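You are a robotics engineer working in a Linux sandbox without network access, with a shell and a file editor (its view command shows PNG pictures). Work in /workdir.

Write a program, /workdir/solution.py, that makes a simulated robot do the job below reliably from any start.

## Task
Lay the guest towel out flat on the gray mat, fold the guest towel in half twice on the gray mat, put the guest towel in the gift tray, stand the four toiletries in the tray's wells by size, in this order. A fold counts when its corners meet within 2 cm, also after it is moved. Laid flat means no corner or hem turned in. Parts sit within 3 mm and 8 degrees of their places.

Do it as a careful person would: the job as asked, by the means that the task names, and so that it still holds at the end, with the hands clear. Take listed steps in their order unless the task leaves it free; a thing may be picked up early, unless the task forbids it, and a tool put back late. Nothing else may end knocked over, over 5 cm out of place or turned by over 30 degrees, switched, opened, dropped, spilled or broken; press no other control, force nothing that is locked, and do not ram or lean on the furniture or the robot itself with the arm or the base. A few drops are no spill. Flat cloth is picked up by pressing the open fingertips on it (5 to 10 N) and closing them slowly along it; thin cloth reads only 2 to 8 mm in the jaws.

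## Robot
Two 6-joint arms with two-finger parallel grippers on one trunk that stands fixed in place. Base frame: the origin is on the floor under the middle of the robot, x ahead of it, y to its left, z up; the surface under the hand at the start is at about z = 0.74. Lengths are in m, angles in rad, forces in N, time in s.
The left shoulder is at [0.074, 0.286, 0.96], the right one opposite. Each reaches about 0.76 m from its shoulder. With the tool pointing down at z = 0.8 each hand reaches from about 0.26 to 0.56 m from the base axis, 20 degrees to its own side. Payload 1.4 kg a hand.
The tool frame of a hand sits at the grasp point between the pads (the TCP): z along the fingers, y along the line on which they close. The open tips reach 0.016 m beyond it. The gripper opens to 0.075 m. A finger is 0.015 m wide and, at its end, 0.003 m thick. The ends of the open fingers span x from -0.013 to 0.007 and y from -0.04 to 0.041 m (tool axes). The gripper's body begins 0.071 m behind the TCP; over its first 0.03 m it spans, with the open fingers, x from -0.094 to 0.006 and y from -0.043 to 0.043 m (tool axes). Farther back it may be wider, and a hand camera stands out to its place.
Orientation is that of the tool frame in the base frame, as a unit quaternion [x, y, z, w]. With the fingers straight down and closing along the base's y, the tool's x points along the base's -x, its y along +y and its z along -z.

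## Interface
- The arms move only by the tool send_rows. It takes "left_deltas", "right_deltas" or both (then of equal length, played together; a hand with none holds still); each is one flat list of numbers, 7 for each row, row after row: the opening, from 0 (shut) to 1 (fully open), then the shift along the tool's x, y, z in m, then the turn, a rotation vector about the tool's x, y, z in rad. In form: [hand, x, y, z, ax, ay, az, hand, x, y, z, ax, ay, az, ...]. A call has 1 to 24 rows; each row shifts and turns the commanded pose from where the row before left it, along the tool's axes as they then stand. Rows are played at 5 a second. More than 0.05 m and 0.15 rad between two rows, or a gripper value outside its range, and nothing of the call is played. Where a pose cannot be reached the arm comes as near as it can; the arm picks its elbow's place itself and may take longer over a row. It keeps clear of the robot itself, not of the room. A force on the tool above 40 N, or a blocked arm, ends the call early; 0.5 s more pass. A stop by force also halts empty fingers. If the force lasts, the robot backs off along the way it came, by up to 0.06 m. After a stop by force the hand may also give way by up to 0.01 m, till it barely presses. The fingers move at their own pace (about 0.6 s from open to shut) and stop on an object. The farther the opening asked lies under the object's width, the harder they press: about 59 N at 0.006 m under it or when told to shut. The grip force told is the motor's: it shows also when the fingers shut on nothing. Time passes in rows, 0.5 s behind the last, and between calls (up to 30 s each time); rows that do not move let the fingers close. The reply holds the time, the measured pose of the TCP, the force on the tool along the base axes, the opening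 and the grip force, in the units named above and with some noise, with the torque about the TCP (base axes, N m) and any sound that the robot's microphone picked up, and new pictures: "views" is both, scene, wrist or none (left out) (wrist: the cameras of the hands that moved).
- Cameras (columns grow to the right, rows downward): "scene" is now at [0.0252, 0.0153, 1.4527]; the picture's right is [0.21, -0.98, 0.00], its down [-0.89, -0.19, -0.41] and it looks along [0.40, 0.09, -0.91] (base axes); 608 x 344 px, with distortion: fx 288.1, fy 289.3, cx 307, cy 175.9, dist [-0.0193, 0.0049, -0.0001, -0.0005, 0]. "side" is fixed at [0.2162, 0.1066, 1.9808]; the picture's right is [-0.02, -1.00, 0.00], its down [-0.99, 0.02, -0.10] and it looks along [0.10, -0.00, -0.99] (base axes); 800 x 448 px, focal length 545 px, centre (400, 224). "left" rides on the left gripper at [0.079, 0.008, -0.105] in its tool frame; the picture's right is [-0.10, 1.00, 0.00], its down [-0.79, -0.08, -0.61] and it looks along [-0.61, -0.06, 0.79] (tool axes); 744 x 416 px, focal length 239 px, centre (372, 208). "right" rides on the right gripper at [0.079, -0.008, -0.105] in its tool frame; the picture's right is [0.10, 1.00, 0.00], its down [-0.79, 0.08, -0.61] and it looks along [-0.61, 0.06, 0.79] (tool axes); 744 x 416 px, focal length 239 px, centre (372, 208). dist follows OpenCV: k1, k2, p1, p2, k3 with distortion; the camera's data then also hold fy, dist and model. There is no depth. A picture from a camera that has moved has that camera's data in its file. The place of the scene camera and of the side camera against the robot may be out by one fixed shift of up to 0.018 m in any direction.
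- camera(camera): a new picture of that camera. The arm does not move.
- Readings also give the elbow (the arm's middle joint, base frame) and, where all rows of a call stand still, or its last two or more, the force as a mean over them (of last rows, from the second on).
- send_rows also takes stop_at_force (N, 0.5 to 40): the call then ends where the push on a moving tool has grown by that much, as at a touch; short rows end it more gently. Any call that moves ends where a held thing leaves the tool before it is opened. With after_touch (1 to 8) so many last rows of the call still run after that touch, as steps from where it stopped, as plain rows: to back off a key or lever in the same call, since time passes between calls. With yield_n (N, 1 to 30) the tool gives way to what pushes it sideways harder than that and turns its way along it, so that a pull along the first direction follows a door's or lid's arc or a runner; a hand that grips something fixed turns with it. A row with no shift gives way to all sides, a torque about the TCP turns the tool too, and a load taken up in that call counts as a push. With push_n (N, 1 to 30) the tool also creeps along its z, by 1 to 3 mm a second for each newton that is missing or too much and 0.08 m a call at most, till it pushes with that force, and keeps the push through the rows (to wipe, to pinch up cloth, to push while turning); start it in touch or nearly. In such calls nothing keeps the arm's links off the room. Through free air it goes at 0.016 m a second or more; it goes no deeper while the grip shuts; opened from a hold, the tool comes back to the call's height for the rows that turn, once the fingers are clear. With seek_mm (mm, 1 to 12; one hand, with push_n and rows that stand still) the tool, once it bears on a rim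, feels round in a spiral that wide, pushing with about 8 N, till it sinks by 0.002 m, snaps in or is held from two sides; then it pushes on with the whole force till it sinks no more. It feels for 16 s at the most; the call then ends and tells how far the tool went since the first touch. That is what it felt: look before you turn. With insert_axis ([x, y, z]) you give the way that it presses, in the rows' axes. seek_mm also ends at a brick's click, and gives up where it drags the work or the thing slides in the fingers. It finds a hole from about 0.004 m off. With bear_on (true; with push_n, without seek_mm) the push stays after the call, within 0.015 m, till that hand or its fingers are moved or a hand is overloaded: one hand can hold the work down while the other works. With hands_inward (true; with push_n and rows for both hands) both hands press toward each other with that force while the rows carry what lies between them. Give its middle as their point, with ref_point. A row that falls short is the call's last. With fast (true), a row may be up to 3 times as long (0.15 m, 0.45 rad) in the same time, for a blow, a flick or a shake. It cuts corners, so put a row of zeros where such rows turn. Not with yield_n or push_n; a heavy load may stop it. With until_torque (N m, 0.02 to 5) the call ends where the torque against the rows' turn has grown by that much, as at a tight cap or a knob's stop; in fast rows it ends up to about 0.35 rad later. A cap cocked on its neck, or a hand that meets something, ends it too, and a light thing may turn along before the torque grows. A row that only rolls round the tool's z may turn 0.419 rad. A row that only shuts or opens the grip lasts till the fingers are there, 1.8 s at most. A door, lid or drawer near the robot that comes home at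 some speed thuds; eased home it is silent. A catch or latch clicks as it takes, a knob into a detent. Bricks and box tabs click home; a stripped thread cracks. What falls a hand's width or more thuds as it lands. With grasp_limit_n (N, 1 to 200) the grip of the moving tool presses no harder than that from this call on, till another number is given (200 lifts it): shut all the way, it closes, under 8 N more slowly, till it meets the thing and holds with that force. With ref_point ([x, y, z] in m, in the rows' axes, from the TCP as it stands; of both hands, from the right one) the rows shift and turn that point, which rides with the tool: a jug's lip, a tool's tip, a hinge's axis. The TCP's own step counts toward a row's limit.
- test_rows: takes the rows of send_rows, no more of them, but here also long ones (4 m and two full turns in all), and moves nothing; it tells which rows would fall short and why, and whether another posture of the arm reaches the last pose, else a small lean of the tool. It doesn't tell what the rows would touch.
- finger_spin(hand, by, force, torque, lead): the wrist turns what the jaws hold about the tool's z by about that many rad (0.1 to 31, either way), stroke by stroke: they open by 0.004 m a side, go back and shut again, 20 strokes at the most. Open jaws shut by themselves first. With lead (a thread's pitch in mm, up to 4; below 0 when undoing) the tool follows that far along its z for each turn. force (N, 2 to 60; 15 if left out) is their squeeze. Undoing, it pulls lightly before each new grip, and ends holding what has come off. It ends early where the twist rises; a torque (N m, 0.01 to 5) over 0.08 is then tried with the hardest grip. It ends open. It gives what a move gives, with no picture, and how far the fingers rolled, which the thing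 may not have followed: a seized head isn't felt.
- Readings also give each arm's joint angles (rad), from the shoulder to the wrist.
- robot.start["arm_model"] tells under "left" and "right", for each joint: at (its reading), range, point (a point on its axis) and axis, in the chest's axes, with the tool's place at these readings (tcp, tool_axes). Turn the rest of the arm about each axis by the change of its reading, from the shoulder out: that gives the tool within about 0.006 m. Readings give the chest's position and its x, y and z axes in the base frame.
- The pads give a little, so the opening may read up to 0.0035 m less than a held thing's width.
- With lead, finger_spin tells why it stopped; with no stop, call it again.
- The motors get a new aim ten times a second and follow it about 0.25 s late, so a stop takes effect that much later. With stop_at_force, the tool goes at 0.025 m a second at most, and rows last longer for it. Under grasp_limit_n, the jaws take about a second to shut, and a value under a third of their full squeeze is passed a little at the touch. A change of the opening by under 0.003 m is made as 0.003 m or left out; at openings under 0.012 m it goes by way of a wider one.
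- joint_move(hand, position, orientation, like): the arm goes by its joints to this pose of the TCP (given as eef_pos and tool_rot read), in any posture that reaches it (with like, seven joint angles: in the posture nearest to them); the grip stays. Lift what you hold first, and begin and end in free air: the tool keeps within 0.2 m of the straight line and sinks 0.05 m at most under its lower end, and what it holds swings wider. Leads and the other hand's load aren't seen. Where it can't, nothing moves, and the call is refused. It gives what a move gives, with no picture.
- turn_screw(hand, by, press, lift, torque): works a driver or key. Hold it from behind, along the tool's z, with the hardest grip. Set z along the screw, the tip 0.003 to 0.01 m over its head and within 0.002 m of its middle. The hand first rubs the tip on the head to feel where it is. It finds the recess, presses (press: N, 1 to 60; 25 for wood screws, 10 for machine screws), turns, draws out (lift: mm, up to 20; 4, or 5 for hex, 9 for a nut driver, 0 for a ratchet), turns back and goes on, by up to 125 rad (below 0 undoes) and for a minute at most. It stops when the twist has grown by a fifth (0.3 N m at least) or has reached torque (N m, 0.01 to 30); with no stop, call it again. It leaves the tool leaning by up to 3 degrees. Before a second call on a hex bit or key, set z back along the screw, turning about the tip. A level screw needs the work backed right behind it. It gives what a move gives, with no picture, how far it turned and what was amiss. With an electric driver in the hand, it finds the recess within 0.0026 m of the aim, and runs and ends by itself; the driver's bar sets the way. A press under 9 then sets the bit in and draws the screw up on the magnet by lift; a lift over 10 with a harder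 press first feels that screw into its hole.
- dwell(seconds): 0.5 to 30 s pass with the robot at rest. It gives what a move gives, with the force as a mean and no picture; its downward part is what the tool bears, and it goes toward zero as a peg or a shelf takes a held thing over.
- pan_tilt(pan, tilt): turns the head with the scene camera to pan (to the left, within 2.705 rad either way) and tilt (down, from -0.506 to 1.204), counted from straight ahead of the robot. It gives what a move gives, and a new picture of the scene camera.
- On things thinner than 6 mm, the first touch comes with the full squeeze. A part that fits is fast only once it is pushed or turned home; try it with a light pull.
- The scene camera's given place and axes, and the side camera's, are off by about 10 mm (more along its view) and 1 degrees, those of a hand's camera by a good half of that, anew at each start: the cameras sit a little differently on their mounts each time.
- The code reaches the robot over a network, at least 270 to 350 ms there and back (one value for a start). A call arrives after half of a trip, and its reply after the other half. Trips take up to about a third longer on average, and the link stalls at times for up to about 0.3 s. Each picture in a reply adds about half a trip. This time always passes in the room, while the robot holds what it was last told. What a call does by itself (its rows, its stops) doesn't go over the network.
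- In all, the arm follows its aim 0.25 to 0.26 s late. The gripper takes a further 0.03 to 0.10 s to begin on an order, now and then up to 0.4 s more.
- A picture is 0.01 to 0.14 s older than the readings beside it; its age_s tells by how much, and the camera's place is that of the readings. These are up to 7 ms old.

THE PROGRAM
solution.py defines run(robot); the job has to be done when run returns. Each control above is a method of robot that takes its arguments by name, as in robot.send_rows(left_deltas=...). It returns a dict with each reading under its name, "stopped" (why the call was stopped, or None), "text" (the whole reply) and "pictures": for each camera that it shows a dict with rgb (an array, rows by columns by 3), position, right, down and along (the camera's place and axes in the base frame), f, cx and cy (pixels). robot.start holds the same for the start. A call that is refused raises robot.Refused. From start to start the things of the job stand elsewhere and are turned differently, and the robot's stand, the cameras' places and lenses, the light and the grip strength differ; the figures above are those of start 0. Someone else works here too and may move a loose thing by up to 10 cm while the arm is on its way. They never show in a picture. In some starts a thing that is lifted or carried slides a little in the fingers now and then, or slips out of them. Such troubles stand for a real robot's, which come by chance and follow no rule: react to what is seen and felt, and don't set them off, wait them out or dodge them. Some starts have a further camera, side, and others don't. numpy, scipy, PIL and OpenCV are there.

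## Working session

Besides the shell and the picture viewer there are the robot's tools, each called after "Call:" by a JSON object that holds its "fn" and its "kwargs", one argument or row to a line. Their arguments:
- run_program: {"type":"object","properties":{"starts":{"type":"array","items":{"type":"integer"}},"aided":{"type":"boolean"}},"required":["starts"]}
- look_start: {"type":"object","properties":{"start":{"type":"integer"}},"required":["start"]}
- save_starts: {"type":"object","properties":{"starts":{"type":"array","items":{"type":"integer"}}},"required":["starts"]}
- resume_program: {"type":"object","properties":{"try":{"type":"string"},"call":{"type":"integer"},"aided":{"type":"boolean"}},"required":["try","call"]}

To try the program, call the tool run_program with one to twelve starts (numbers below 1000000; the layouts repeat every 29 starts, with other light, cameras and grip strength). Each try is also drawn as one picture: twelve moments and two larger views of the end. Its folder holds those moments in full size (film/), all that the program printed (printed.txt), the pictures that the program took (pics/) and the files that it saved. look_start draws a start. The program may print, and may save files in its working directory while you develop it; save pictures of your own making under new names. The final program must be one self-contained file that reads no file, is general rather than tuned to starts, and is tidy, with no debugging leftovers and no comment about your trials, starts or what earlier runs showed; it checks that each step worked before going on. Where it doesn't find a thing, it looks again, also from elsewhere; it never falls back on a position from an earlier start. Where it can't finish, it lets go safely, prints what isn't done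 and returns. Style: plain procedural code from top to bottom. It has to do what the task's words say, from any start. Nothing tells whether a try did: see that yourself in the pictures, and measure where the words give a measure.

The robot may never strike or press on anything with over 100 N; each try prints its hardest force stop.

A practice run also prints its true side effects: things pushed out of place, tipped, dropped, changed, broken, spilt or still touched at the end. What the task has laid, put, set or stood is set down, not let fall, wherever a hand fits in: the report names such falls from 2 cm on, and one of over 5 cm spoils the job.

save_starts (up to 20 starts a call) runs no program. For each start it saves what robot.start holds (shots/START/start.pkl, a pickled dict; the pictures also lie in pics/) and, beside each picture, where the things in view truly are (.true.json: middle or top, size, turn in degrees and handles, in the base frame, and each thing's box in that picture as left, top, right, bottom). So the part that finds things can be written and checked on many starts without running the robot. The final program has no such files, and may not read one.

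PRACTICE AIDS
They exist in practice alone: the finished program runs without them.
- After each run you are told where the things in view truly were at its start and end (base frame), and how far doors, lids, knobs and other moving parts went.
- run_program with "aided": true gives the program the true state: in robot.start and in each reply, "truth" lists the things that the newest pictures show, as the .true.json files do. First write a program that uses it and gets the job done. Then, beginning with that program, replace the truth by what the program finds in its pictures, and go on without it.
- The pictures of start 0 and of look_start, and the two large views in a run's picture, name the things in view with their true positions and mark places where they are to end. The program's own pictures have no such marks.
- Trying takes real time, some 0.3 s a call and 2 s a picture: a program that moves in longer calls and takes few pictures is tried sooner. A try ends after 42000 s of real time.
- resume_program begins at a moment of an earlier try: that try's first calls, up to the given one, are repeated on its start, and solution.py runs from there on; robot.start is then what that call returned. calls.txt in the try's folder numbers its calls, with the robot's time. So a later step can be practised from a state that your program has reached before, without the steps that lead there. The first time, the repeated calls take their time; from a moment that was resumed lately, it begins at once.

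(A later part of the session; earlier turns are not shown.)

```bash
cd /workdir; ls; ls src tools tmp | head -80; cat tmp/queue.json; wc -l src/*.py
```

```text
__pycache__
pics
runs
shots
solution.py
src
start0
tmp
tools
src:
a_base.py
b_move.py
c_see.py
d_survey.py
dev.py
e_tray.py
f_hand.py
g_towel.py
h_cloth.py
old
x2.py
x3.py
xp.py

tmp:
a.png
armfit.py
armfit2.py
b.png
caltest.py
col.py
fake_start0
fake_start1
fake_start10
fake_start100
fake_start117
fake_start15
fake_start151
fake_start18
fake_start189
fake_start219
fake_start25
fake_start257
fake_start269
fake_start31
fake_start312
fake_start329
fake_start62
feas.py
geo.pkl
geo.py
geo2.pkl
intr.py
lay.py
m.png
m2.png
matsize.py
plate.py
queue.bak
queue.json
res.py
t1.py
t2.py
tips.py
traytest.py
trk.py

tools:
build.sh
env.py
fake.py
fake_resume.py
kin.py
lay.py
lg.py
lib0.py
montage.py
pinches.py
plan.py
summ.py
viz.py
wr.py
[{"run":"008_start0"}]
  137 src/a_base.py
  111 src/b_move.py
  229 src/c_see.py
  148 src/d_survey.py
   64 src/dev.py
   78 src/e_tray.py
  116 src/f_hand.py
   82 src/g_towel.py
   96 src/h_cloth.py
  107 src/x2.py
   63 src/x3.py
   25 src/xp.py
 1256 total
```

```bash
cd /workdir; cat src/a_base.py src/b_move.py src/c_see.py
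```

```text
import re

import numpy as np
import cv2
from scipy import ndimage
from scipy.spatial.transform import Rotation

HANDS = ("left", "right")
SIDE = {"left": 1.0, "right": -1.0}
UP = np.array([0.0, 0.0, 1.0])
JAW = 0.075
TIP = 0.016
TABLE = 0.74

state = {}


def unit(v):
    v = np.asarray(v, float)
    return v / np.maximum(np.linalg.norm(v, axis=-1, keepdims=True), 1e-12)


def length(v):
    return np.linalg.norm(v, axis=-1)


def turn(vector):
    return cv2.Rodrigues(np.asarray(vector, float))[0]


def turn_vector(matrix):
    return Rotation.from_matrix(matrix).as_rotvec()


def wrap(angle, period=2 * np.pi):
    return (angle + period / 2) % period - period / 2


def heading(v):
    return float(np.arctan2(v[1], v[0]))


def ray(angle):
    return np.stack([np.cos(angle), np.sin(angle)], -1)


def left_of(v):
    return np.asarray(v)[..., 1::-1] * [-1, 1]


def at(xy, z):
    xy = np.asarray(xy, float)[..., :2]
    return np.concatenate([xy, np.zeros_like(xy[..., :1]) + np.asarray(z)[..., None]], -1)


# ---------------------------------------------------------------- the arms

LOW = np.array([-2.58, -1.535, 0.035, -1.535, 0.035, -2.059])
HIGH = np.array([3.02, 2.059, 3.054, 1.535, 3.106, 2.059])
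UPPER_ARM, FOREARM, CROOK = 0.264, np.hypot(0.245, 0.06), np.arctan2(0.06, 0.245)
WRIST = np.array([-0.044, 0.0, -0.1664])


def arm_base(hand):
    return np.array([0.06, 0.3 * SIDE[hand]])


def bearing(hand, p):
    return heading(np.asarray(p)[:2] - arm_base(hand))


def tool_axes(yaw, tilt=0.0, toward=0.0):
    """Fingers down, turned by yaw, then leaned so that they point toward a heading."""
    lean = turn(np.array([np.sin(toward), -np.cos(toward), 0.0]) * tilt)
    return lean @ turn(UP * yaw) @ np.diag([-1.0, 1.0, -1.0])


def joint_angles(hand, p, R):
    """Joint angles for tool poses (any leading shape), and the arm's spare length."""
    wrist = p + R @ WRIST
    d = wrist[..., :2] - arm_base(hand)
    azimuth = np.arctan2(d[..., 1], d[..., 0])
    out = at(ray(azimuth), 0.0)
    across = at(left_of(out), 0.0)
    z = R[..., 2]
    pitch = np.arctan2((z * out).sum(-1), z[..., 2]) % (2 * np.pi)
    hinge = out * np.cos(pitch)[..., None] - UP * np.sin(pitch)[..., None]
    swing = np.arcsin(np.clip((z * across).sum(-1), -1, 1))
    roll = np.arctan2(-(hinge * R[..., 1]).sum(-1), (hinge * R[..., 0]).sum(-1))
    r = length(d) - 0.02 - 0.074 * np.sin(pitch)
    h = wrist[..., 2] - 0.96 - 0.074 * np.cos(pitch)
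    span = np.hypot(r, h)
    bend = np.arccos(np.clip((span ** 2 - UPPER_ARM ** 2 - FOREARM ** 2) / (2 * UPPER_ARM * FOREARM), -1, 1))
    shoulder = np.arctan2(r, h) - np.arctan2(FOREARM * np.sin(bend), UPPER_ARM + FOREARM * np.cos(bend))
    elbow = bend + CROOK
    s = SIDE[hand]
    q = np.stack([-s * azimuth, shoulder, elbow, pitch - shoulder - elbow, np.pi / 2 + s * swing, -s * roll], -1)
    return q, UPPER_ARM + FOREARM - span


def reach_margin(hand, p, R):
    """How far inside its limits the arm is at these poses, in rad; below zero is out of reach."""
    q, spare = joint_angles(hand, p, R)
    return np.minimum(np.minimum(q - LOW, HIGH - q).min(-1), spare * 10)


def joint_lines(hand, p, R):
    """Each joint's axis, a point on it, and the lever at which the hand's weight bends it."""
    q = joint_angles(hand, p, R)[0]
    out = at(ray(-SIDE[hand] * q[0]), 0.0)
    across = at(left_of(out), 0.0)
    pitches = np.array([np.pi / 2, q[1], q[1] + q[2] - CROOK, q[1:4].sum(), q[1:4].sum() + np.pi / 2])
    links = np.outer(np.sin(pitches), out) + np.outer(np.cos(pitches), UP)
    points = at(arm_base(hand), 0.96) + np.cumsum(links * [[0.02], [UPPER_ARM], [FOREARM], [0.074], [0]], 0)
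    points = np.vstack([at(arm_base(hand), 0.96), points])
    levers = (points[5] + 0.05 * R[:, 2] - points) @ out * [0, 1, 1, 1, 0, 0]
    return [UP, across, across, across, links[4], R[:, 2]], points, levers


def true_pose(hand, p, R, error=None, lines=None):
    """Where the tool really is at a reading; error holds six joint offsets, a sag and a shift."""
    error = state["error"][hand] if error is None else error
    axes, points, levers = lines or joint_lines(hand, p, R)
    for k in range(5, -1, -1):
        bent = turn(axes[k] * (error[k] + error[6] * levers[k]))
        p, R = points[k] + bent @ (p - points[k]), bent @ R
    return p + error[7:10], R


def reading_for(hand, p, R):
    """The reading at which the tool really is at this pose."""
    read_p, read_R = p, R
    for _ in range(4):
        got_p, got_R = true_pose(hand, read_p, read_R)
        read_p, read_R = read_p + p - got_p, turn(turn_vector(R @ got_R.T)) @ read_R
    return read_p, read_R


# ---------------------------------------------------------------- moving

def reading(hand, reply=None):
    reply = reply or state["reply"]
    return np.array(reply[hand + "_eef_pos"]), Rotation.from_quat(reply[hand + "_tool_rot"]).as_matrix()


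def measured(hand):
    return true_pose(hand, *reading(hand))


def fingertip(hand):
    p, R = measured(hand)
    return p + R[:, 2] * TIP


def grip_width(hand):
    return state["reply"][hand + "_grip_width"]


def begin(robot):
    state.clear()
    state.update(robot=robot, reply=robot.start, head=np.zeros(6), cast={}, solids={})
    state["error"] = {h: np.zeros(13) for h in HANDS}
    state["mount"] = {h: np.zeros(3) for h in HANDS}
    state["sent"] = {h: reading(h) for h in HANDS}
    state["aim"] = {h: reading(h) for h in HANDS}
    state["jaw"] = {h: min(grip_width(h), JAW) for h in HANDS}


def step(p=None, R=None, jaw=None, rows=1):
    """One leg of a path; what is left out stays as it was."""
    return p, R, jaw, rows


def move(paths, speed=0.045, views=None, **options):
    """Play paths of equally many legs, one for each hand that moves; speed is in m a row.

    Returns whether they were played to their end."""
    fast = speed > 0.045
    spin = 0.33 if fast else 0.125
    poses = {h: [(*state["aim"][h], state["jaw"][h])] for h in paths}
    for legs in zip(*paths.values()):
        ends, count = {}, 1
        for hand, (p, R, jaw, rows) in zip(paths, legs):
            p0, R0, jaw0 = poses[hand][-1]
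            shift = np.zeros(3) if p is None else np.asarray(p, float) - p0
            twist = np.zeros(3) if R is None else turn_vector(R0.T @ R)
            ends[hand] = shift, twist, 0.0 if jaw is None else jaw - jaw0
            count = max(count, rows, int(np.ceil(max(length(shift) / speed, length(twist) / spin) - 1e-6)))
        for hand, (shift, twist, widen) in ends.items():
            p0, R0, jaw0 = poses[hand][-1]
            poses[hand] += [(p0 + shift * t, R0 @ turn(twist * t), jaw0 + widen * t)
                            for t in np.arange(1, count + 1) / count]
    total = len(next(iter(poses.values()))) - 1
    for first in range(0, total, 24):
        last = min(first + 24, total)
        call, sent = dict(options), {}
        for hand, track in poses.items():
            rows, sent[hand] = [], [state["sent"][hand]]
            for before, (p, R, jaw) in zip(track[first:last], track[first + 1:last + 1]):
                p0, R0 = sent[hand][-1]
                still = length(p - before[0]) < 1e-9 and np.abs(R - before[1]).max() < 1e-9
                p1, R1 = (p0, R0) if still else reading_for(hand, p, R)
                shift, twist = R0.T @ (p1 - p0), turn_vector(R0.T @ R1) * (not still)
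                scale = 1 / max(1, length(shift) / (0.149 if fast else 0.0495), length(twist) / (0.44 if fast else 0.148))
                rows += [np.clip(jaw / JAW, 0, 1), *shift * scale, *twist * scale]
                sent[hand].append((p0 + R0 @ shift * scale, R0 @ turn(twist * scale)))
            call[hand + "_deltas"] = [float(v) for v in rows]
        if fast:
            call["fast"] = True
        if views and last == total:
            call["views"] = views
        reply = state["reply"] = state["robot"].send_rows(**call)
        short = {h: int(row) for h, row in re.findall(r"(left|right) hand out of reach.*?row (\d+)", reply["text"])}
        played = min(short.values(), default=last - first)
        for hand, track in poses.items():
            state["sent"][hand] = sent[hand][played]
            state["aim"][hand], state["jaw"][hand] = track[first + played][:2], track[first + played][2]
            p, R = reading(hand)
            if reply["stopped"] or hand in short or "push_n" in options or length(p - sent[hand][played][0]) > 0.03:
                row = np.argmin([length(q - p) + 0.1 * length(turn_vector(R.T @ Q)) - 1e-6 * k
                                 for k, (q, Q) in enumerate(sent[hand])])
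                state["sent"][hand] = p, R if hand in short or reply["stopped"] else sent[hand][row][1]
                state["aim"][hand] = true_pose(hand, *state["sent"][hand])
                if reply["stopped"]:
                    state["jaw"][hand] = track[first + max(row, 1)][2]
        if reply["stopped"] or short:
            return False
    return True


def settle(goals, within=0.0015, tries=3, views=None):
    """Lead the soft arms onto their goals (position and axes) by aiming past them."""
    for attempt in range(tries):
        paths = {}
        for hand, (p, R) in goals.items():
            now_p, now_R = measured(hand)
            twist = turn_vector(R @ now_R.T)
            if length(p - now_p) > within or length(twist) > 0.02:
                aim_p, aim_R = state["aim"][hand]
                shift = (p - now_p) * min(1.0, 0.02 / max(length(p - now_p), 1e-9))
                twist *= min(0.7, 0.06 / max(length(twist), 1e-9))
                paths[hand] = [step(aim_p + shift, turn(twist) @ aim_R)]
        if not paths:
            break
        move(paths)
    if views:
        move({hand: [step()] for hand in goals}, views=views)


# ---------------------------------------------------------------- cameras

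LIGHT, WARM, TRAY = range(3)
FINGER = np.array([[0.007, 0, 0.016], [-0.007, 0, 0.016], [0.007, 0.003, 0.016], [-0.007, 0.003, 0.016],
                   [0.003, 0.009, -0.007], [0.014, 0, -0.066], [0.01, 0.024, -0.066],
                   [-0.06, 0, -0.058], [-0.05, 0.024, -0.066]])
NEAR_TIP = np.array([0.007, 0.0, 0.015])


def picture(name, reply=None):
    """A picture with its camera's data, as the robot tells them."""
    reply = reply or state["reply"]
    shown = reply["pictures"][name]
    view = dict(name=name, rgb=shown["rgb"], dist=shown.get("dist"),
                f=np.array([shown["f"], shown.get("fy", shown["f"])]), c=np.array([shown["cx"], shown["cy"]]) - 0.5)
    p, R = np.array(shown["position"], float), np.column_stack([shown["right"], shown["down"], shown["along"]])
    if name in HANDS:
        tool_p, tool_R = view["reading"] = reading(name, reply)
        view.update(lines=joint_lines(name, tool_p, tool_R), jaw=reply[name + "_grip_width"])
        p, R = tool_R.T @ (p - tool_p), tool_R.T @ R
    view["told"] = p, R
    return placed(view)


def placed(view, error=None):
    """The picture with its camera put where it really is."""
    name, (p, R) = view["name"], view["told"]
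    if name not in HANDS:
        error = state["head"] if error is None else error
        return {**view, "p": p + error[3:], "R": turn(error[:3]) @ R}
    error = state["error"][name] if error is None else error
    tool_p, tool_R = true_pose(name, *view["reading"], error, view["lines"])
    askew = turn(error[10:])
    p = NEAR_TIP + askew @ (p + state["mount"][name] - NEAR_TIP)
    return {**view, "p": tool_p + tool_R @ p, "R": tool_R @ askew @ R, "tool": (tool_p, tool_R)}


def nudged(view, change):
    """The picture with its camera, and its hand, turned about the camera and shifted."""
    askew = turn(change[:3])
    moved = {**view, "p": view["p"] + change[3:], "R": askew @ view["R"]}
    if "tool" in view:
        moved["tool"] = moved["p"] + askew @ (view["tool"][0] - view["p"]), askew @ view["tool"][1]
    return moved


def look(name):
    """A new picture, with its colours worked out."""
    state["reply"] = {**state["reply"], **state["robot"].camera(camera=name)}
    return seen(name)


def seen(name, reply=None):
    return with_colours(picture(name, reply))


def distort(view, xy):
    if view["dist"] is None:
        return xy
    k1, k2, p1, p2, k3 = view["dist"]
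    x, y = xy[..., 0], xy[..., 1]
    r = np.minimum(x * x + y * y, 4.0)
    gain = 1 + r * (k1 + r * (k2 + r * k3))
    return np.stack([x * gain + 2 * p1 * x * y + p2 * (r + 2 * x * x),
                     y * gain + 2 * p2 * x * y + p1 * (r + 2 * y * y)], -1)


def project(view, points):
    local = (np.asarray(points) - view["p"]) @ view["R"]
    return distort(view, local[..., :2] / np.maximum(local[..., 2:], 1e-3)) * view["f"] + view["c"]


def rays(view, pixels):
    shown = (np.asarray(pixels, float) - view["c"]) / view["f"]
    xy = shown
    for _ in range(4):
        xy = xy + shown - distort(view, xy)
    return np.concatenate([xy, np.ones_like(xy[..., :1])], -1) @ view["R"].T


def on_level(view, pixels, z):
    d = rays(view, pixels)
    return view["p"] + d * (z - view["p"][2]) / np.minimum(d[..., 2:], -1e-3)


def sample(image, pixels, outside=0.0):
    """The image's values at these pixels (any leading shape)."""
    return ndimage.map_coordinates(image, [pixels[..., 1], pixels[..., 0]], output=np.float32, order=1, cval=outside)


def covered(view, points):
    """The pixels that the hull of these points covers."""
    mask = np.zeros(view["rgb"].shape[:2], np.uint8)
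    pixels = np.round(np.clip(project(view, points), -5000, 5000)).astype(np.int32)
    cv2.fillConvexPoly(mask, cv2.convexHull(pixels.reshape(-1, 2)), 1)
    return mask > 0


def grown(mask, pixels):
    disc = cv2.getStructuringElement(cv2.MORPH_ELLIPSE, (2 * abs(pixels) + 1,) * 2)
    return (cv2.dilate if pixels > 0 else cv2.erode)(mask.astype(np.uint8), disc) > 0


def finger_points(jaw, side):
    return (FINGER + [0, jaw / 2, 0]) * [1, side, 1]


def ramp(value, low, high):
    return np.clip((value - low) / (high - low), 0, 1)


def with_colours(view):
    """Add lightness, red and yellow tint (zero on the mat), and what the camera's own hand hides."""
    level = np.log(cv2.GaussianBlur(view["rgb"].astype(np.float32), (0, 0), 0.7) + 6)
    light, red, yellow = level.mean(2), level[..., 0] - level[..., 1], level[..., 1] - level[..., 2]
    gray = (np.hypot(red, yellow) < 0.17) & (light >= np.median(light))
    guess = (np.median(red[gray]), np.median(yellow[gray])) if gray.any() else (0.0, 0.0)
    cast = state["cast"].get(view["name"], guess)
    red, yellow = red - cast[0], yellow - cast[1]
    hidden = np.zeros(light.shape, bool)
    if view["name"] in HANDS:
        p, R = view["tool"]
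        body = np.array([[0.006, y, z] for y in (-0.05, 0.05) for z in (-0.058, -0.11)])
        for part in (finger_points(view["jaw"], 1), finger_points(view["jaw"], -1), body):
            hidden |= covered(view, p + part @ R.T)
        hidden = grown(hidden, 4)
    brown = ramp(red, 0.06, 0.16) * ramp(1.1 * red - yellow, -0.02, 0.06) * ramp(yellow, -0.02, 0.04)
    maps = [light, 1.5 * np.clip(yellow, 0, 0.6), cv2.GaussianBlur(brown, (0, 0), 0.7)]
    return {**view, "light": light, "red": red, "yellow": yellow, "cast": cast, "hidden": hidden, "maps": maps}


def fingertip_pixels(rgb):
    value = cv2.GaussianBlur(rgb.astype(np.float32), (0, 0), 0.7).max(2)
    tips = []
    for x0, x1 in ((255, 365), (380, 490)):
        part = value[130:260, x0:x1]
        dark, light = np.percentile(part, [8, 80])
        labels, _ = ndimage.label(part < dark + min(0.45 * (light - dark), 35))
        foot = labels[-1][labels[-1] > 0]
        if not len(foot):
            return None
        ys, xs = np.nonzero(labels == np.bincount(foot).argmax())
        if ys.min() < 4:
            return None
        x = xs[ys <= ys.min() + 2].mean()
        line = ys.min() + np.linspace(-4, 4, 81)
        column = ndimage.map_coordinates(part, [line, np.full(81, x)], order=1)
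        tips.append((x + x0, line[np.argmax(column < (column[0] + column[-1]) / 2)] + 130))
    return np.array(tips)


def mount_error(view):
    """How far a hand camera sits off its told place, as the open fingertips show it, or None."""
    pixels = fingertip_pixels(view["rgb"])
    if pixels is None:
        return None
    p, R = view["told"]
    d = rays({**view, "R": R}, pixels)
    span = np.array([0.0, view["jaw"] + 0.0032, 0.0])
    depth = np.linalg.lstsq(np.column_stack([-d[0], d[1]]), span, rcond=None)[0]
    error = NEAR_TIP - p - depth @ d / 2
    return error if length(depth[1] * d[1] - depth[0] * d[0] - span) < 0.002 and length(error) < 0.035 else None


# ---------------------------------------------------------------- fitting outlines

def edge(points, tangents, falling, channel, shown=True):
    """Points of an outline; the picture's channel falls across it toward `falling`."""
    rows = np.zeros((len(points), 11))
    rows[:, :3], rows[:, 3:6], rows[:, 6:9], rows[:, 9], rows[:, 10] = points, tangents, falling, channel, shown
    return rows


def straight_edge(a, b, falling, channel, shown=True, count=24):
    return edge(a + np.outer(np.linspace(0.03, 0.97, count), b - a), unit(b - a), falling, channel, shown)


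def find_edges(view, rows, window):
    """Look across an outline for the picture's edges: pixels, normals, offsets, trust and whether in view."""
    pixels = project(view, rows[:, :3])
    normals = unit(left_of(project(view, rows[:, :3] + 1e-3 * rows[:, 3:6]) - pixels))
    normals *= np.sign(((project(view, rows[:, :3] + 1e-3 * rows[:, 6:9]) - pixels) * normals).sum(1))[:, None]
    along = np.arange(-window - 3, window + 3.1, 0.5)
    track = pixels[:, None] + normals[:, None] * along[:, None]
    blocked = sample(view["hidden"], track, 1.0) > 0
    profile = np.zeros(blocked.shape, np.float32)
    for channel in np.unique(rows[:, 9]).astype(int):
        profile[rows[:, 9] == channel] = sample(view["maps"][channel], track[rows[:, 9] == channel])
    blur = 1.5 + window / 8
    fall = -2.5 * blur * ndimage.gaussian_filter1d(profile, blur, axis=1, order=1)
    fall[ndimage.maximum_filter1d(blocked, int(5 * blur), axis=1)] = 0
    score = np.minimum(fall, 0.5 + 0.1 * fall) * np.exp(-0.7 * (along / window) ** 2)
    score[(fall < np.roll(fall, 1, 1)) | (fall < np.roll(fall, -1, 1))] = -1
    best = np.argmax(score[:, 4:-4], 1) + 4
    before, peak, after = (fall[np.arange(len(rows)), best + k] for k in (-1, 0, 1))
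    offsets = along[best] + np.clip(0.25 * (before - after) / np.minimum(before - 2 * peak + after, -1e-6), -1, 1)
    in_view = rows[:, 10] * ~blocked[:, len(along) // 2] * ((rows[:, :3] - view["p"]) @ view["R"][:, 2] > 0.03)
    return pixels, normals, offsets, ramp(peak, 0.08, 0.3) * in_view, in_view


def fit_outlines(sights, x, spread, windows, centre=None):
    """Fit parameters to pictures. A sight is (outline, indices it depends on); outline(x) gives (view, edge rows).

    Returns the parameters, and for each sight how many points are in view and how many lie on an edge."""
    x = np.array(x, float)
    centre = x.copy() if centre is None else centre
    for window in windows:
        slopes, offsets, trust, counts = [], [], [], []
        for outline, used in sights:
            view, rows = outline(x)
            pixels, normals, offset, weight, in_view = find_edges(view, rows, window)
            slope = np.zeros((len(rows), len(x)))
            for k in used:
                near_view, near_rows = outline(x + 1e-5 * (np.arange(len(x)) == k))
                slope[:, k] = ((project(near_view, near_rows[:, :3]) - pixels) * normals).sum(1) / 1e-5
            slopes.append(slope * (weight > 0)[:, None])
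            offsets.append(offset)
            trust.append(weight)
            counts.append((in_view.sum(), (weight * (np.abs(offset) < 1.5)).sum()))
        J, offset, weight = np.vstack(slopes), np.concatenate(offsets), np.concatenate(trust)
        prior = np.diag((max(window / 2, 1.5) / np.asarray(spread)) ** 2)
        change = np.zeros(len(x))
        for scale in (1.0, 0.6, 0.4, 0.3):
            w = weight / (1 + ((offset - J @ change) / (scale * window)) ** 2) ** 2
            change = np.linalg.solve(J.T @ (J * w[:, None]) + prior, J.T @ (w * offset) - prior @ (x - centre))
        x += change
    return x, np.array(counts)
```

```bash
cd /workdir; cat src/d_survey.py src/e_tray.py src/f_hand.py
```

```text
# ---------------------------------------------------------------- the table

MAT, MAT_TOP = np.array([0.2, 0.45]), 0.7413
PARK = {"left": (np.array([0.09, 0.55, 0.98]), tool_axes(1.4)), "right": (np.array([0.26, -0.48, 0.98]), tool_axes(-0.4))}
TOUR = {"left": [(0.40, 0.30, 0.98, 0.0, 0.45), (0.33, 0.10, 0.94, -1.6, 0.0), (0.25, 0.50, 0.92, -0.6, 0.0),
                 (0.38, 0.46, 0.94, 1.8, 0.25)],
        "right": [(0.36, -0.33, 0.98, 0.0, 0.45), (0.33, -0.28, 0.94, 1.4, 0.0), (0.26, 0.04, 0.93, 0.2, 0.2),
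                  (0.38, 0.10, 0.94, 2.2, 0.55)]}
ARM_SPREAD = np.array([0.012, 0.012, 0.012, 0.06, 0.05, 0.06, 0.03, 0.004, 0.007, 0.005, 0.01, 0.01, 0.01])
PLAY = np.array([0.005] * 3 + [0.001] * 3)
HEAD_SPREAD = np.array([0.015] * 3 + [0.015] * 3)


def plan_grid(cell, low=(0.0, -0.6), high=(0.9, 1.0)):
    return np.stack(np.meshgrid(np.arange(low[0], high[0], cell), np.arange(low[1], high[1], cell), indexing="ij"), -1)


def in_frame(points, pose):
    """Points in the frame of something that lies at pose (x, y, heading)."""
    d = np.asarray(points)[..., :2] - pose[:2]
    return np.stack([d @ ray(pose[2]), d @ left_of(ray(pose[2]))], -1)


def from_frame(points, pose):
    points = np.asarray(points, float)
    return pose[:2] + points[..., :1] * ray(pose[2]) + points[..., 1:2] * left_of(ray(pose[2]))


def box_distance(local, half):
    d = np.abs(local) - half
    return length(np.maximum(d, 0)) + np.minimum(d.max(-1), 0)


def best_match(layers, grid, pattern, size, angles):
    """The pose at which a pattern (weights for each layer, by place in its own frame) fits best, and its score."""
    cell = grid[1, 0, 0] - grid[0, 0, 0]
    span = np.arange(-int(size / cell), int(size / cell) + 1) * cell
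    local = np.stack(np.meshgrid(span, span, indexing="ij"), -1)
    best = -np.inf, None
    for angle in angles:
        weights = pattern(in_frame(local, np.array([0.0, 0.0, angle])))
        score = sum(cv2.filter2D(layer, -1, w.astype(np.float32), borderType=cv2.BORDER_CONSTANT)
                    for layer, w in zip(layers, weights))
        if score.max() > best[0]:
            best = score.max(), np.append(grid[np.unravel_index(score.argmax(), score.shape)], angle)
    return best[1], best[0]


def share(mask):
    return mask / max(mask.sum(), 1)


def find_mat(view):
    grid = plan_grid(0.008)
    wood = sample(ramp(view["yellow"], 0.15, 0.3), project(view, at(grid, TABLE)))

    def pattern(local):
        d = box_distance(local, MAT)
        return [share((d > 0) & (d < 0.024)) - 0.5 * share((d < 0) & (d > -0.024)) - 2 * share(d < 0)]
    pose, score = best_match([wood], grid, pattern, 0.55, np.radians(np.arange(-20, 21, 2)))
    return pose if score > 0.25 else None


def rectangle_edges(pose, half, z, channel, inward, count=24):
    corners = at(from_frame(half * np.array([[1, 1], [-1, 1], [-1, -1], [1, -1]]), pose), z)
    return np.vstack([straight_edge(a, b, at(left_of(unit(b - a)), 0.0) * inward, channel, count=count)
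                      for a, b in zip(corners, np.roll(corners, -1, 0))])


def calibrate(views, mat):
    """Fit the mat's place and the errors of both arms and of all cameras to the mat's edges."""
    slots = {"scene": np.arange(3, 9), "left": np.arange(9, 22), "right": np.arange(22, 35)}
    home = {h: reading(h, state["robot"].start) for h in HANDS}
    home_lines = {h: joint_lines(h, *home[h]) for h in HANDS}

    def error_of(name, x):
        error = x[slots[name]]
        if name in HANDS:
            error[7:10] += home[name][0] + error[7:10] - true_pose(name, *home[name], error, home_lines[name])[0]
        return error

    def sights(with_tray):
        found = []
        for k, view in enumerate(views):
            own = 38 + 6 * k + np.arange(6)
            used = np.concatenate([np.arange(3), slots[view["name"]], own, [35, 36, 37]])
            bright = np.percentile(view["light"][view["yellow"] >= np.percentile(view["yellow"], 85)], 75)
            shaded = view["hidden"] | (view["light"] < bright - 0.6) | (view["maps"][TRAY] > 0.7)

            def posed(x, view=view, own=own):
                return nudged(placed(view, error_of(view["name"], x)), x[own] * (view["name"] in HANDS))
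            found.append((lambda x, posed=posed, shaded=shaded: (
                {**posed(x), "hidden": shaded}, rectangle_edges(x[:3], MAT, MAT_TOP, WARM, 1, 50)), used))
            if with_tray:
                found.append((lambda x, posed=posed, eye=posed(x)["p"]: (posed(x), tray_edges(x[35:38], eye)[::2]), used))
        return found
    spread = np.concatenate([[0.03] * 3, HEAD_SPREAD, ARM_SPREAD, ARM_SPREAD, [0.03] * 3, *[PLAY] * len(views)])
    x = np.append(mat, np.zeros(len(spread) - 3))
    centre = x.copy()
    x, counts = fit_outlines(sights(False), x, spread, (40, 28, 18, 11, 7, 4))
    state["mat"] = x[:3]
    tray = find_tray(placed(views[0], error_of("scene", x)))
    if tray is not None:
        x[35:38] = centre[35:38] = tray
        x = fit_outlines(sights(True), x, spread, (5, 4, 3), centre)[0]
    state['slack']=x[38:].reshape(-1,6); state['caltray']=x[35:38]
    names = np.array([view["name"] for view in views])
    if any(counts[names == name, 1].sum() < 0.3 * counts[names == name, 0].sum() for name in slots):
        return False
    state.update(mat=x[:3], head=error_of("scene", x), error={h: error_of(h, x) for h in HANDS})
    state["aim"] = {h: true_pose(h, *state["sent"][h]) for h in HANDS}
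    state["counts"] = counts
    for name in slots:
        tints = []
        for view in (placed(view) for view in views if view["name"] == name):
            pixels = project(view, at(from_frame(plan_grid(0.02, -MAT + 0.03, MAT - 0.03), x[:3]), TABLE))
            free = (sample(view["hidden"], pixels, 1.0) == 0) & (sample(view["light"], pixels) > 4.3)
            tint = np.column_stack([sample(view["red"], pixels[free]), sample(view["yellow"], pixels[free])])
            tints.append(tint[length(tint) < 0.15] + view["cast"])
        if len(np.vstack(tints)) > 20:
            state["cast"][name] = tuple(np.median(np.vstack(tints), 0))
    return True


def survey():
    """Show the mat to all cameras, and learn from its edges how arms and cameras really stand."""
    state["robot"].pan_tilt(pan=0.3, tilt=1.1)
    replies = []
    for stops in zip(*TOUR.values()):
        paths = {h: [step(stop[:3], tool_axes(stop[3], stop[4], bearing(h, stop)), JAW), step()]
                 for h, stop in zip(TOUR, stops)}
        if not move(paths, speed=0.1, views="wrist"):
            return False
        replies.append(state["reply"])
    move({h: [step(*PARK[h])] for h in HANDS}, speed=0.1)
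    scene = look("scene")
    views = [scene]
    for hand in HANDS:
        lightest = np.max([reply["pictures"][hand]["rgb"] for reply in replies], 0)
        error = mount_error({**picture(hand, replies[0]), "rgb": lightest})
        if error is None:
            return False
        state["mount"][hand] = error
        views += [seen(hand, reply) for reply in replies]
    mat = find_mat(scene)
    return mat is not None and calibrate(views, mat)


# ---------------------------------------------------------------- the tray

TRAY_HALF = np.array([0.127, 0.12])
BOARD_HALF = np.array([0.165, 0.135])
WALL, BOARD_TOP, FLOOR, STRIP_TOP, RIM = 0.005, 0.75, 0.7565, 0.769, 0.774
STRIP, WELL_LINE = 0.0507, 0.0862
WELLS = {"pot": (0.0818, 0.026), "vial": (0.0199, 0.0153), "tube": (-0.0381, 0.0193), "balm": (-0.092, 0.0113)}


def tray_edges(pose, seen_from, rough=False):
    """The tray's outline; its frame's x runs from the towel's compartment to the wells."""
    local = in_frame(seen_from, pose)
    rows = []
    for n in np.array([[1.0, 0, 0], [-1, 0, 0], [0, 1, 0], [0, -1, 0]]):
        t = at(left_of(n), 0.0)
        out, half = np.abs(n[:2]) @ TRAY_HALF, np.abs(t[:2]) @ TRAY_HALF
        beyond = local @ n[:2] - out
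        a, b = n * out - t * half, n * out + t * half
        if rough:
            z = BOARD_TOP if beyond > 0 else RIM
            rows.append(straight_edge(a + UP * z, b + UP * z, n, TRAY))
            continue
        rows.append(straight_edge(a + UP * RIM, b + UP * RIM, n, LIGHT if beyond > 0 else TRAY, not 0 < beyond < 0.03))
        a, b = n * (out - WALL) - t * (half - WALL), n * (out - WALL) + t * (half - WALL)
        a[0], b[0] = min(a[0], STRIP), min(b[0], STRIP)
        shown = local @ n[:2] < a @ n - 0.03
        rows.append(straight_edge(at(a, STRIP_TOP if n[0] > 0 else RIM), at(b, STRIP_TOP if n[0] > 0 else RIM), -n, LIGHT, shown))
        rows.append(straight_edge(at(a, FLOOR), at(b, FLOOR), n, LIGHT, shown))
    for along, radius in () if rough else WELLS.values():
        centre = np.array([WELL_LINE, along])
        n = at(ray(heading(centre - local) + np.linspace(-1.1, 1.1, 14)), 0.0)
        slant = length(centre - local) / (seen_from[2] - RIM)
        rows.append(edge(at(centre, STRIP_TOP) + n * radius, at(left_of(n), 0.0), -n, LIGHT, slant > 0.2))
        rows.append(edge(at(centre, FLOOR) + n * radius, at(left_of(n), 0.0), n, LIGHT, 0.2 < slant < 80 * radius)[3:-3])
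    rows = np.vstack(rows)
    rows[:, :9] = (rows[:, :9].reshape(-1, 3) @ turn(UP * pose[2]).T).reshape(-1, 9)
    rows[:, :2] += pose[:2]
    return rows


def fit_tray(view, pose, windows=(4, 3, 2), spread=(0.02, 0.02, 0.1)):
    pose, counts = fit_outlines([(lambda x: (view, tray_edges(x, view["p"])), range(3))], pose, spread, windows)
    return pose, counts[0]


def find_tray(view):
    grid = plan_grid(0.006, (0.1, -0.5), (0.85, 0.8))
    brown = sample(view["maps"][TRAY], project(view, at(grid, RIM - 0.005)))
    brown *= box_distance(in_frame(grid, state["mat"]), MAT) < 0.12

    def pattern(local):
        d = box_distance(local, TRAY_HALF)
        return [0.5 * share(d < 0) + 0.5 * share((d < 0) & (d > -0.02)) - share((d > 0) & (d < 0.02))]
    rough, score = best_match([brown], grid, pattern, 0.2, np.radians(np.arange(0, 90, 3)))
    if score < 0.4:
        return None
    fits = [fit_tray(view, rough + [0, 0, k * np.pi / 2], (6, 4, 3, 2)) for k in range(4)]
    pose, counts = max(fits, key=lambda fit: fit[1][1] / max(fit[1][0], 1))
    state['tray_scores']=[round(f[1][1]/f[1][0],2) for f in fits]
    return pose if counts[1] > 0.3 * counts[0] else None


def find_board(view, tray):
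    grid = plan_grid(0.005, (0.05, -0.5), (0.85, 0.8))
    pixels = project(view, at(grid, BOARD_TOP))
    light = sample(view["light"], pixels)
    on_mat = box_distance(in_frame(grid, state["mat"]), MAT) < 0
    bright = np.percentile(light[on_mat], 75)
    dark = ramp(bright - light, 0.3, 0.55) - 0.5
    dark *= (box_distance(in_frame(grid, tray), TRAY_HALF) > 0.01) & (box_distance(in_frame(grid, state["mat"]), MAT) < 0.02)

    def pattern(local):
        d = box_distance(local, BOARD_HALF)
        return [share((d < 0) & (d > -0.03)) + share(d < 0) - share((d > 0) & (d < 0.015))]
    pose, score = best_match([dark.astype(np.float32)], grid, pattern, 0.24, state["mat"][2] + np.radians(np.arange(-15, 16, 3)))
    return pose if score > 0.15 else None


# ---------------------------------------------------------------- room for the hands

PLATE_EDGE, PLATE_TOP, PLATE_HALF = 0.16, 0.875, 0.45
SAFE, ROLL = 0.875, 1.85
LEANS = plan_grid(0.05, (-1.5, -1.5), (1.51, 1.51)).reshape(-1, 2)
LEANS = LEANS[length(LEANS) < 1.5]


def box_points(low, high, count):
    grid = np.stack(np.meshgrid(*[np.linspace(a, b, n) for a, b, n in zip(low, high, count)], indexing="ij"), -1)
    return grid[((grid == low) | (grid == high)).any(-1)]


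def hand_points(hand, jaw):
    """Points on the fingers, the gripper's body, the camera and the wrist, in the tool frame."""
    along = np.linspace(0.15, 1, 6)[:, None, None]
    base = box_points([-0.06, 0, -0.06], [0.013, 0.024, -0.06], (5, 2, 1))
    tip = np.column_stack([np.interp(base[:, 0], [-0.06, 0.013], [-0.007, 0.007]), base[:, 1] / 8, np.full(len(base), TIP)])
    finger = (tip + along * (base - tip)).reshape(-1, 3) + [0, jaw / 2, 0]
    camera = box_points([-0.025] * 3, [0.025] * 3, (3, 3, 3)) + [0.085, 0.008 * SIDE[hand], -0.11]
    ring = at(ray(np.arange(8) * np.pi / 4) * 0.04, 0.0) + WRIST * [1, 1, 0]
    return np.vstack([finger, finger * [1, -1, 1], box_points([-0.1, -0.058, -0.105], [0.012, 0.058, -0.062], (5, 5, 2)),
                      camera, ring - UP * 0.13, ring - UP * 0.17, ring - UP * 0.21])


def clearance(points, without=()):
    """How far points are from the table, the robot's plate and all that stands on the table."""
    x, z = points[..., 0], points[..., 2]
    gap = np.minimum(z - MAT_TOP, np.maximum(x - PLATE_EDGE, np.maximum(z - PLATE_TOP, np.abs(points[..., 1]) - PLATE_HALF)))
    for name, (pose, half, rounding, top) in state["solids"].items():
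        if name not in without:
            gap = np.minimum(gap, np.maximum(box_distance(in_frame(points, pose), half) - rounding, z - top))
    return gap


def leaned(yaws, leans):
    """Tool axes for many yaws and leans; a lean is the fingers' tilt as a vector toward where they point."""
    yaws = np.broadcast_to(yaws, len(leans))
    turned = Rotation.from_rotvec(at(-left_of(leans), 0.0)) * Rotation.from_rotvec(yaws[:, None] * UP)
    return turned.as_matrix() @ np.diag([-1.0, 1.0, -1.0])


def yaw_and_lean(R):
    lean = unit(R[:2, 2]) * np.arccos(np.clip(-R[2, 2], -1, 1))
    return heading(-(turn(at(left_of(lean), 0.0)) @ R)[:, 0]), lean


def best_axes(hand, tip, axes, cost, jaw=0.0, gap=0.008, without=(), spare=0.1):
    """The cheapest of these tool axes that reach a fingertip place with room around, and its cost.

    Where none does, it is the one that comes nearest, at a cost above 10."""
    order = np.argsort(cost)
    axes, cost = axes[order], cost[order]
    places = tip - axes[..., 2] * TIP
    fit = np.minimum(reach_margin(hand, places, axes) / spare - 1, 0)
    points = hand_points(hand, jaw)
    wanted = np.minimum(gap, (TIP - points[:, 2]) * 0.2)
    tried = np.argsort(-fit, kind="stable")[:max(int((fit == 0).sum()), 16)]
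    for part in np.array_split(tried, max(len(tried) // 24, 1)):
        room = clearance(places[part, None] + points @ axes[part].transpose(0, 2, 1), without) - wanted
        fit[part] += np.minimum(room.min(-1) / 0.008, 0)
        if (fit[part] == 0).any():
            best = part[np.argmax(fit[part])]
            return axes[best], cost[best]
    best = tried[np.argmax(fit[tried] - 0.1 * cost[tried])]
    return axes[best], 10 - fit[best]


def aloft(hand, tip, yaw, lean=(0.0, 0.0), jaw=0.0):
    """Tool axes for a place in the air, and their cost: as near to the wished yaw and lean as reach and room allow."""
    yaw = bearing(hand, tip) + np.clip(wrap(yaw - bearing(hand, tip)), -ROLL, ROLL)
    leans, tried = np.vstack([lean, LEANS]), []
    for extra in (0.0, 0.2, -0.2, 0.4, -0.4, 0.6, -0.6):
        tried.append(best_axes(hand, np.asarray(tip, float), leaned(yaw + extra, leans), length(leans - lean) + abs(extra), jaw))
        if tried[-1][1] < 10:
            break
    return min(tried, key=lambda found: found[1])


def tip_step(tip, R, jaw=None, rows=1):
    return step(np.asarray(tip) - R[:, 2] * TIP, R, jaw, rows)


def air_step(hand, tip, yaw, lean=(0.0, 0.0), jaw=None, rows=1):
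    return tip_step(tip, aloft(hand, tip, yaw, lean, jaw or 0.0)[0], jaw, rows)


def aimed_tip(hand):
    p, R = state["aim"][hand]
    return p + R[:, 2] * TIP


def unwound(hand, tip, yaw):
    """The yaw as the wrist has to turn to it."""
    return bearing(hand, tip) + wrap(yaw - bearing(hand, tip))


def way(hand, tip, R, jaw=None, height=SAFE, legs=4):
    """A path over everything on the table to a fingertip place."""
    start, (yaw0, lean0), (yaw1, lean1) = aimed_tip(hand), yaw_and_lean(state["aim"][hand][1]), yaw_and_lean(R)
    yaw0, yaw1 = unwound(hand, start, yaw0), unwound(hand, tip, yaw1)
    near = length(tip[:2] - start[:2]) < 0.04 and abs(yaw1 - yaw0) < 0.3
    over0, over1 = (at(p, max(p[2], 0 if near else height)) for p in (start, tip))
    path = [air_step(hand, over0 + (over1 - over0) * t, yaw0 + (yaw1 - yaw0) * t, lean0 + (lean1 - lean0) * t,
                     jaw if t == 1 else None) for t in np.linspace(0, 1, legs + 1)]
    return path + [tip_step(tip, R, jaw)]


def travel(goals, jaw=None, views=None, speed=0.09):
    """Take hands to their goals (fingertip place and axes) by way of a safe height."""
    return move({h: way(h, np.asarray(tip, float), R, jaw) + [step()] for h, (tip, R) in goals.items()}, speed, views)


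def park(hands, views=None):
    return travel({h: (PARK[h][0] + PARK[h][1][:, 2] * TIP, PARK[h][1]) for h in hands}, JAW, views)
```

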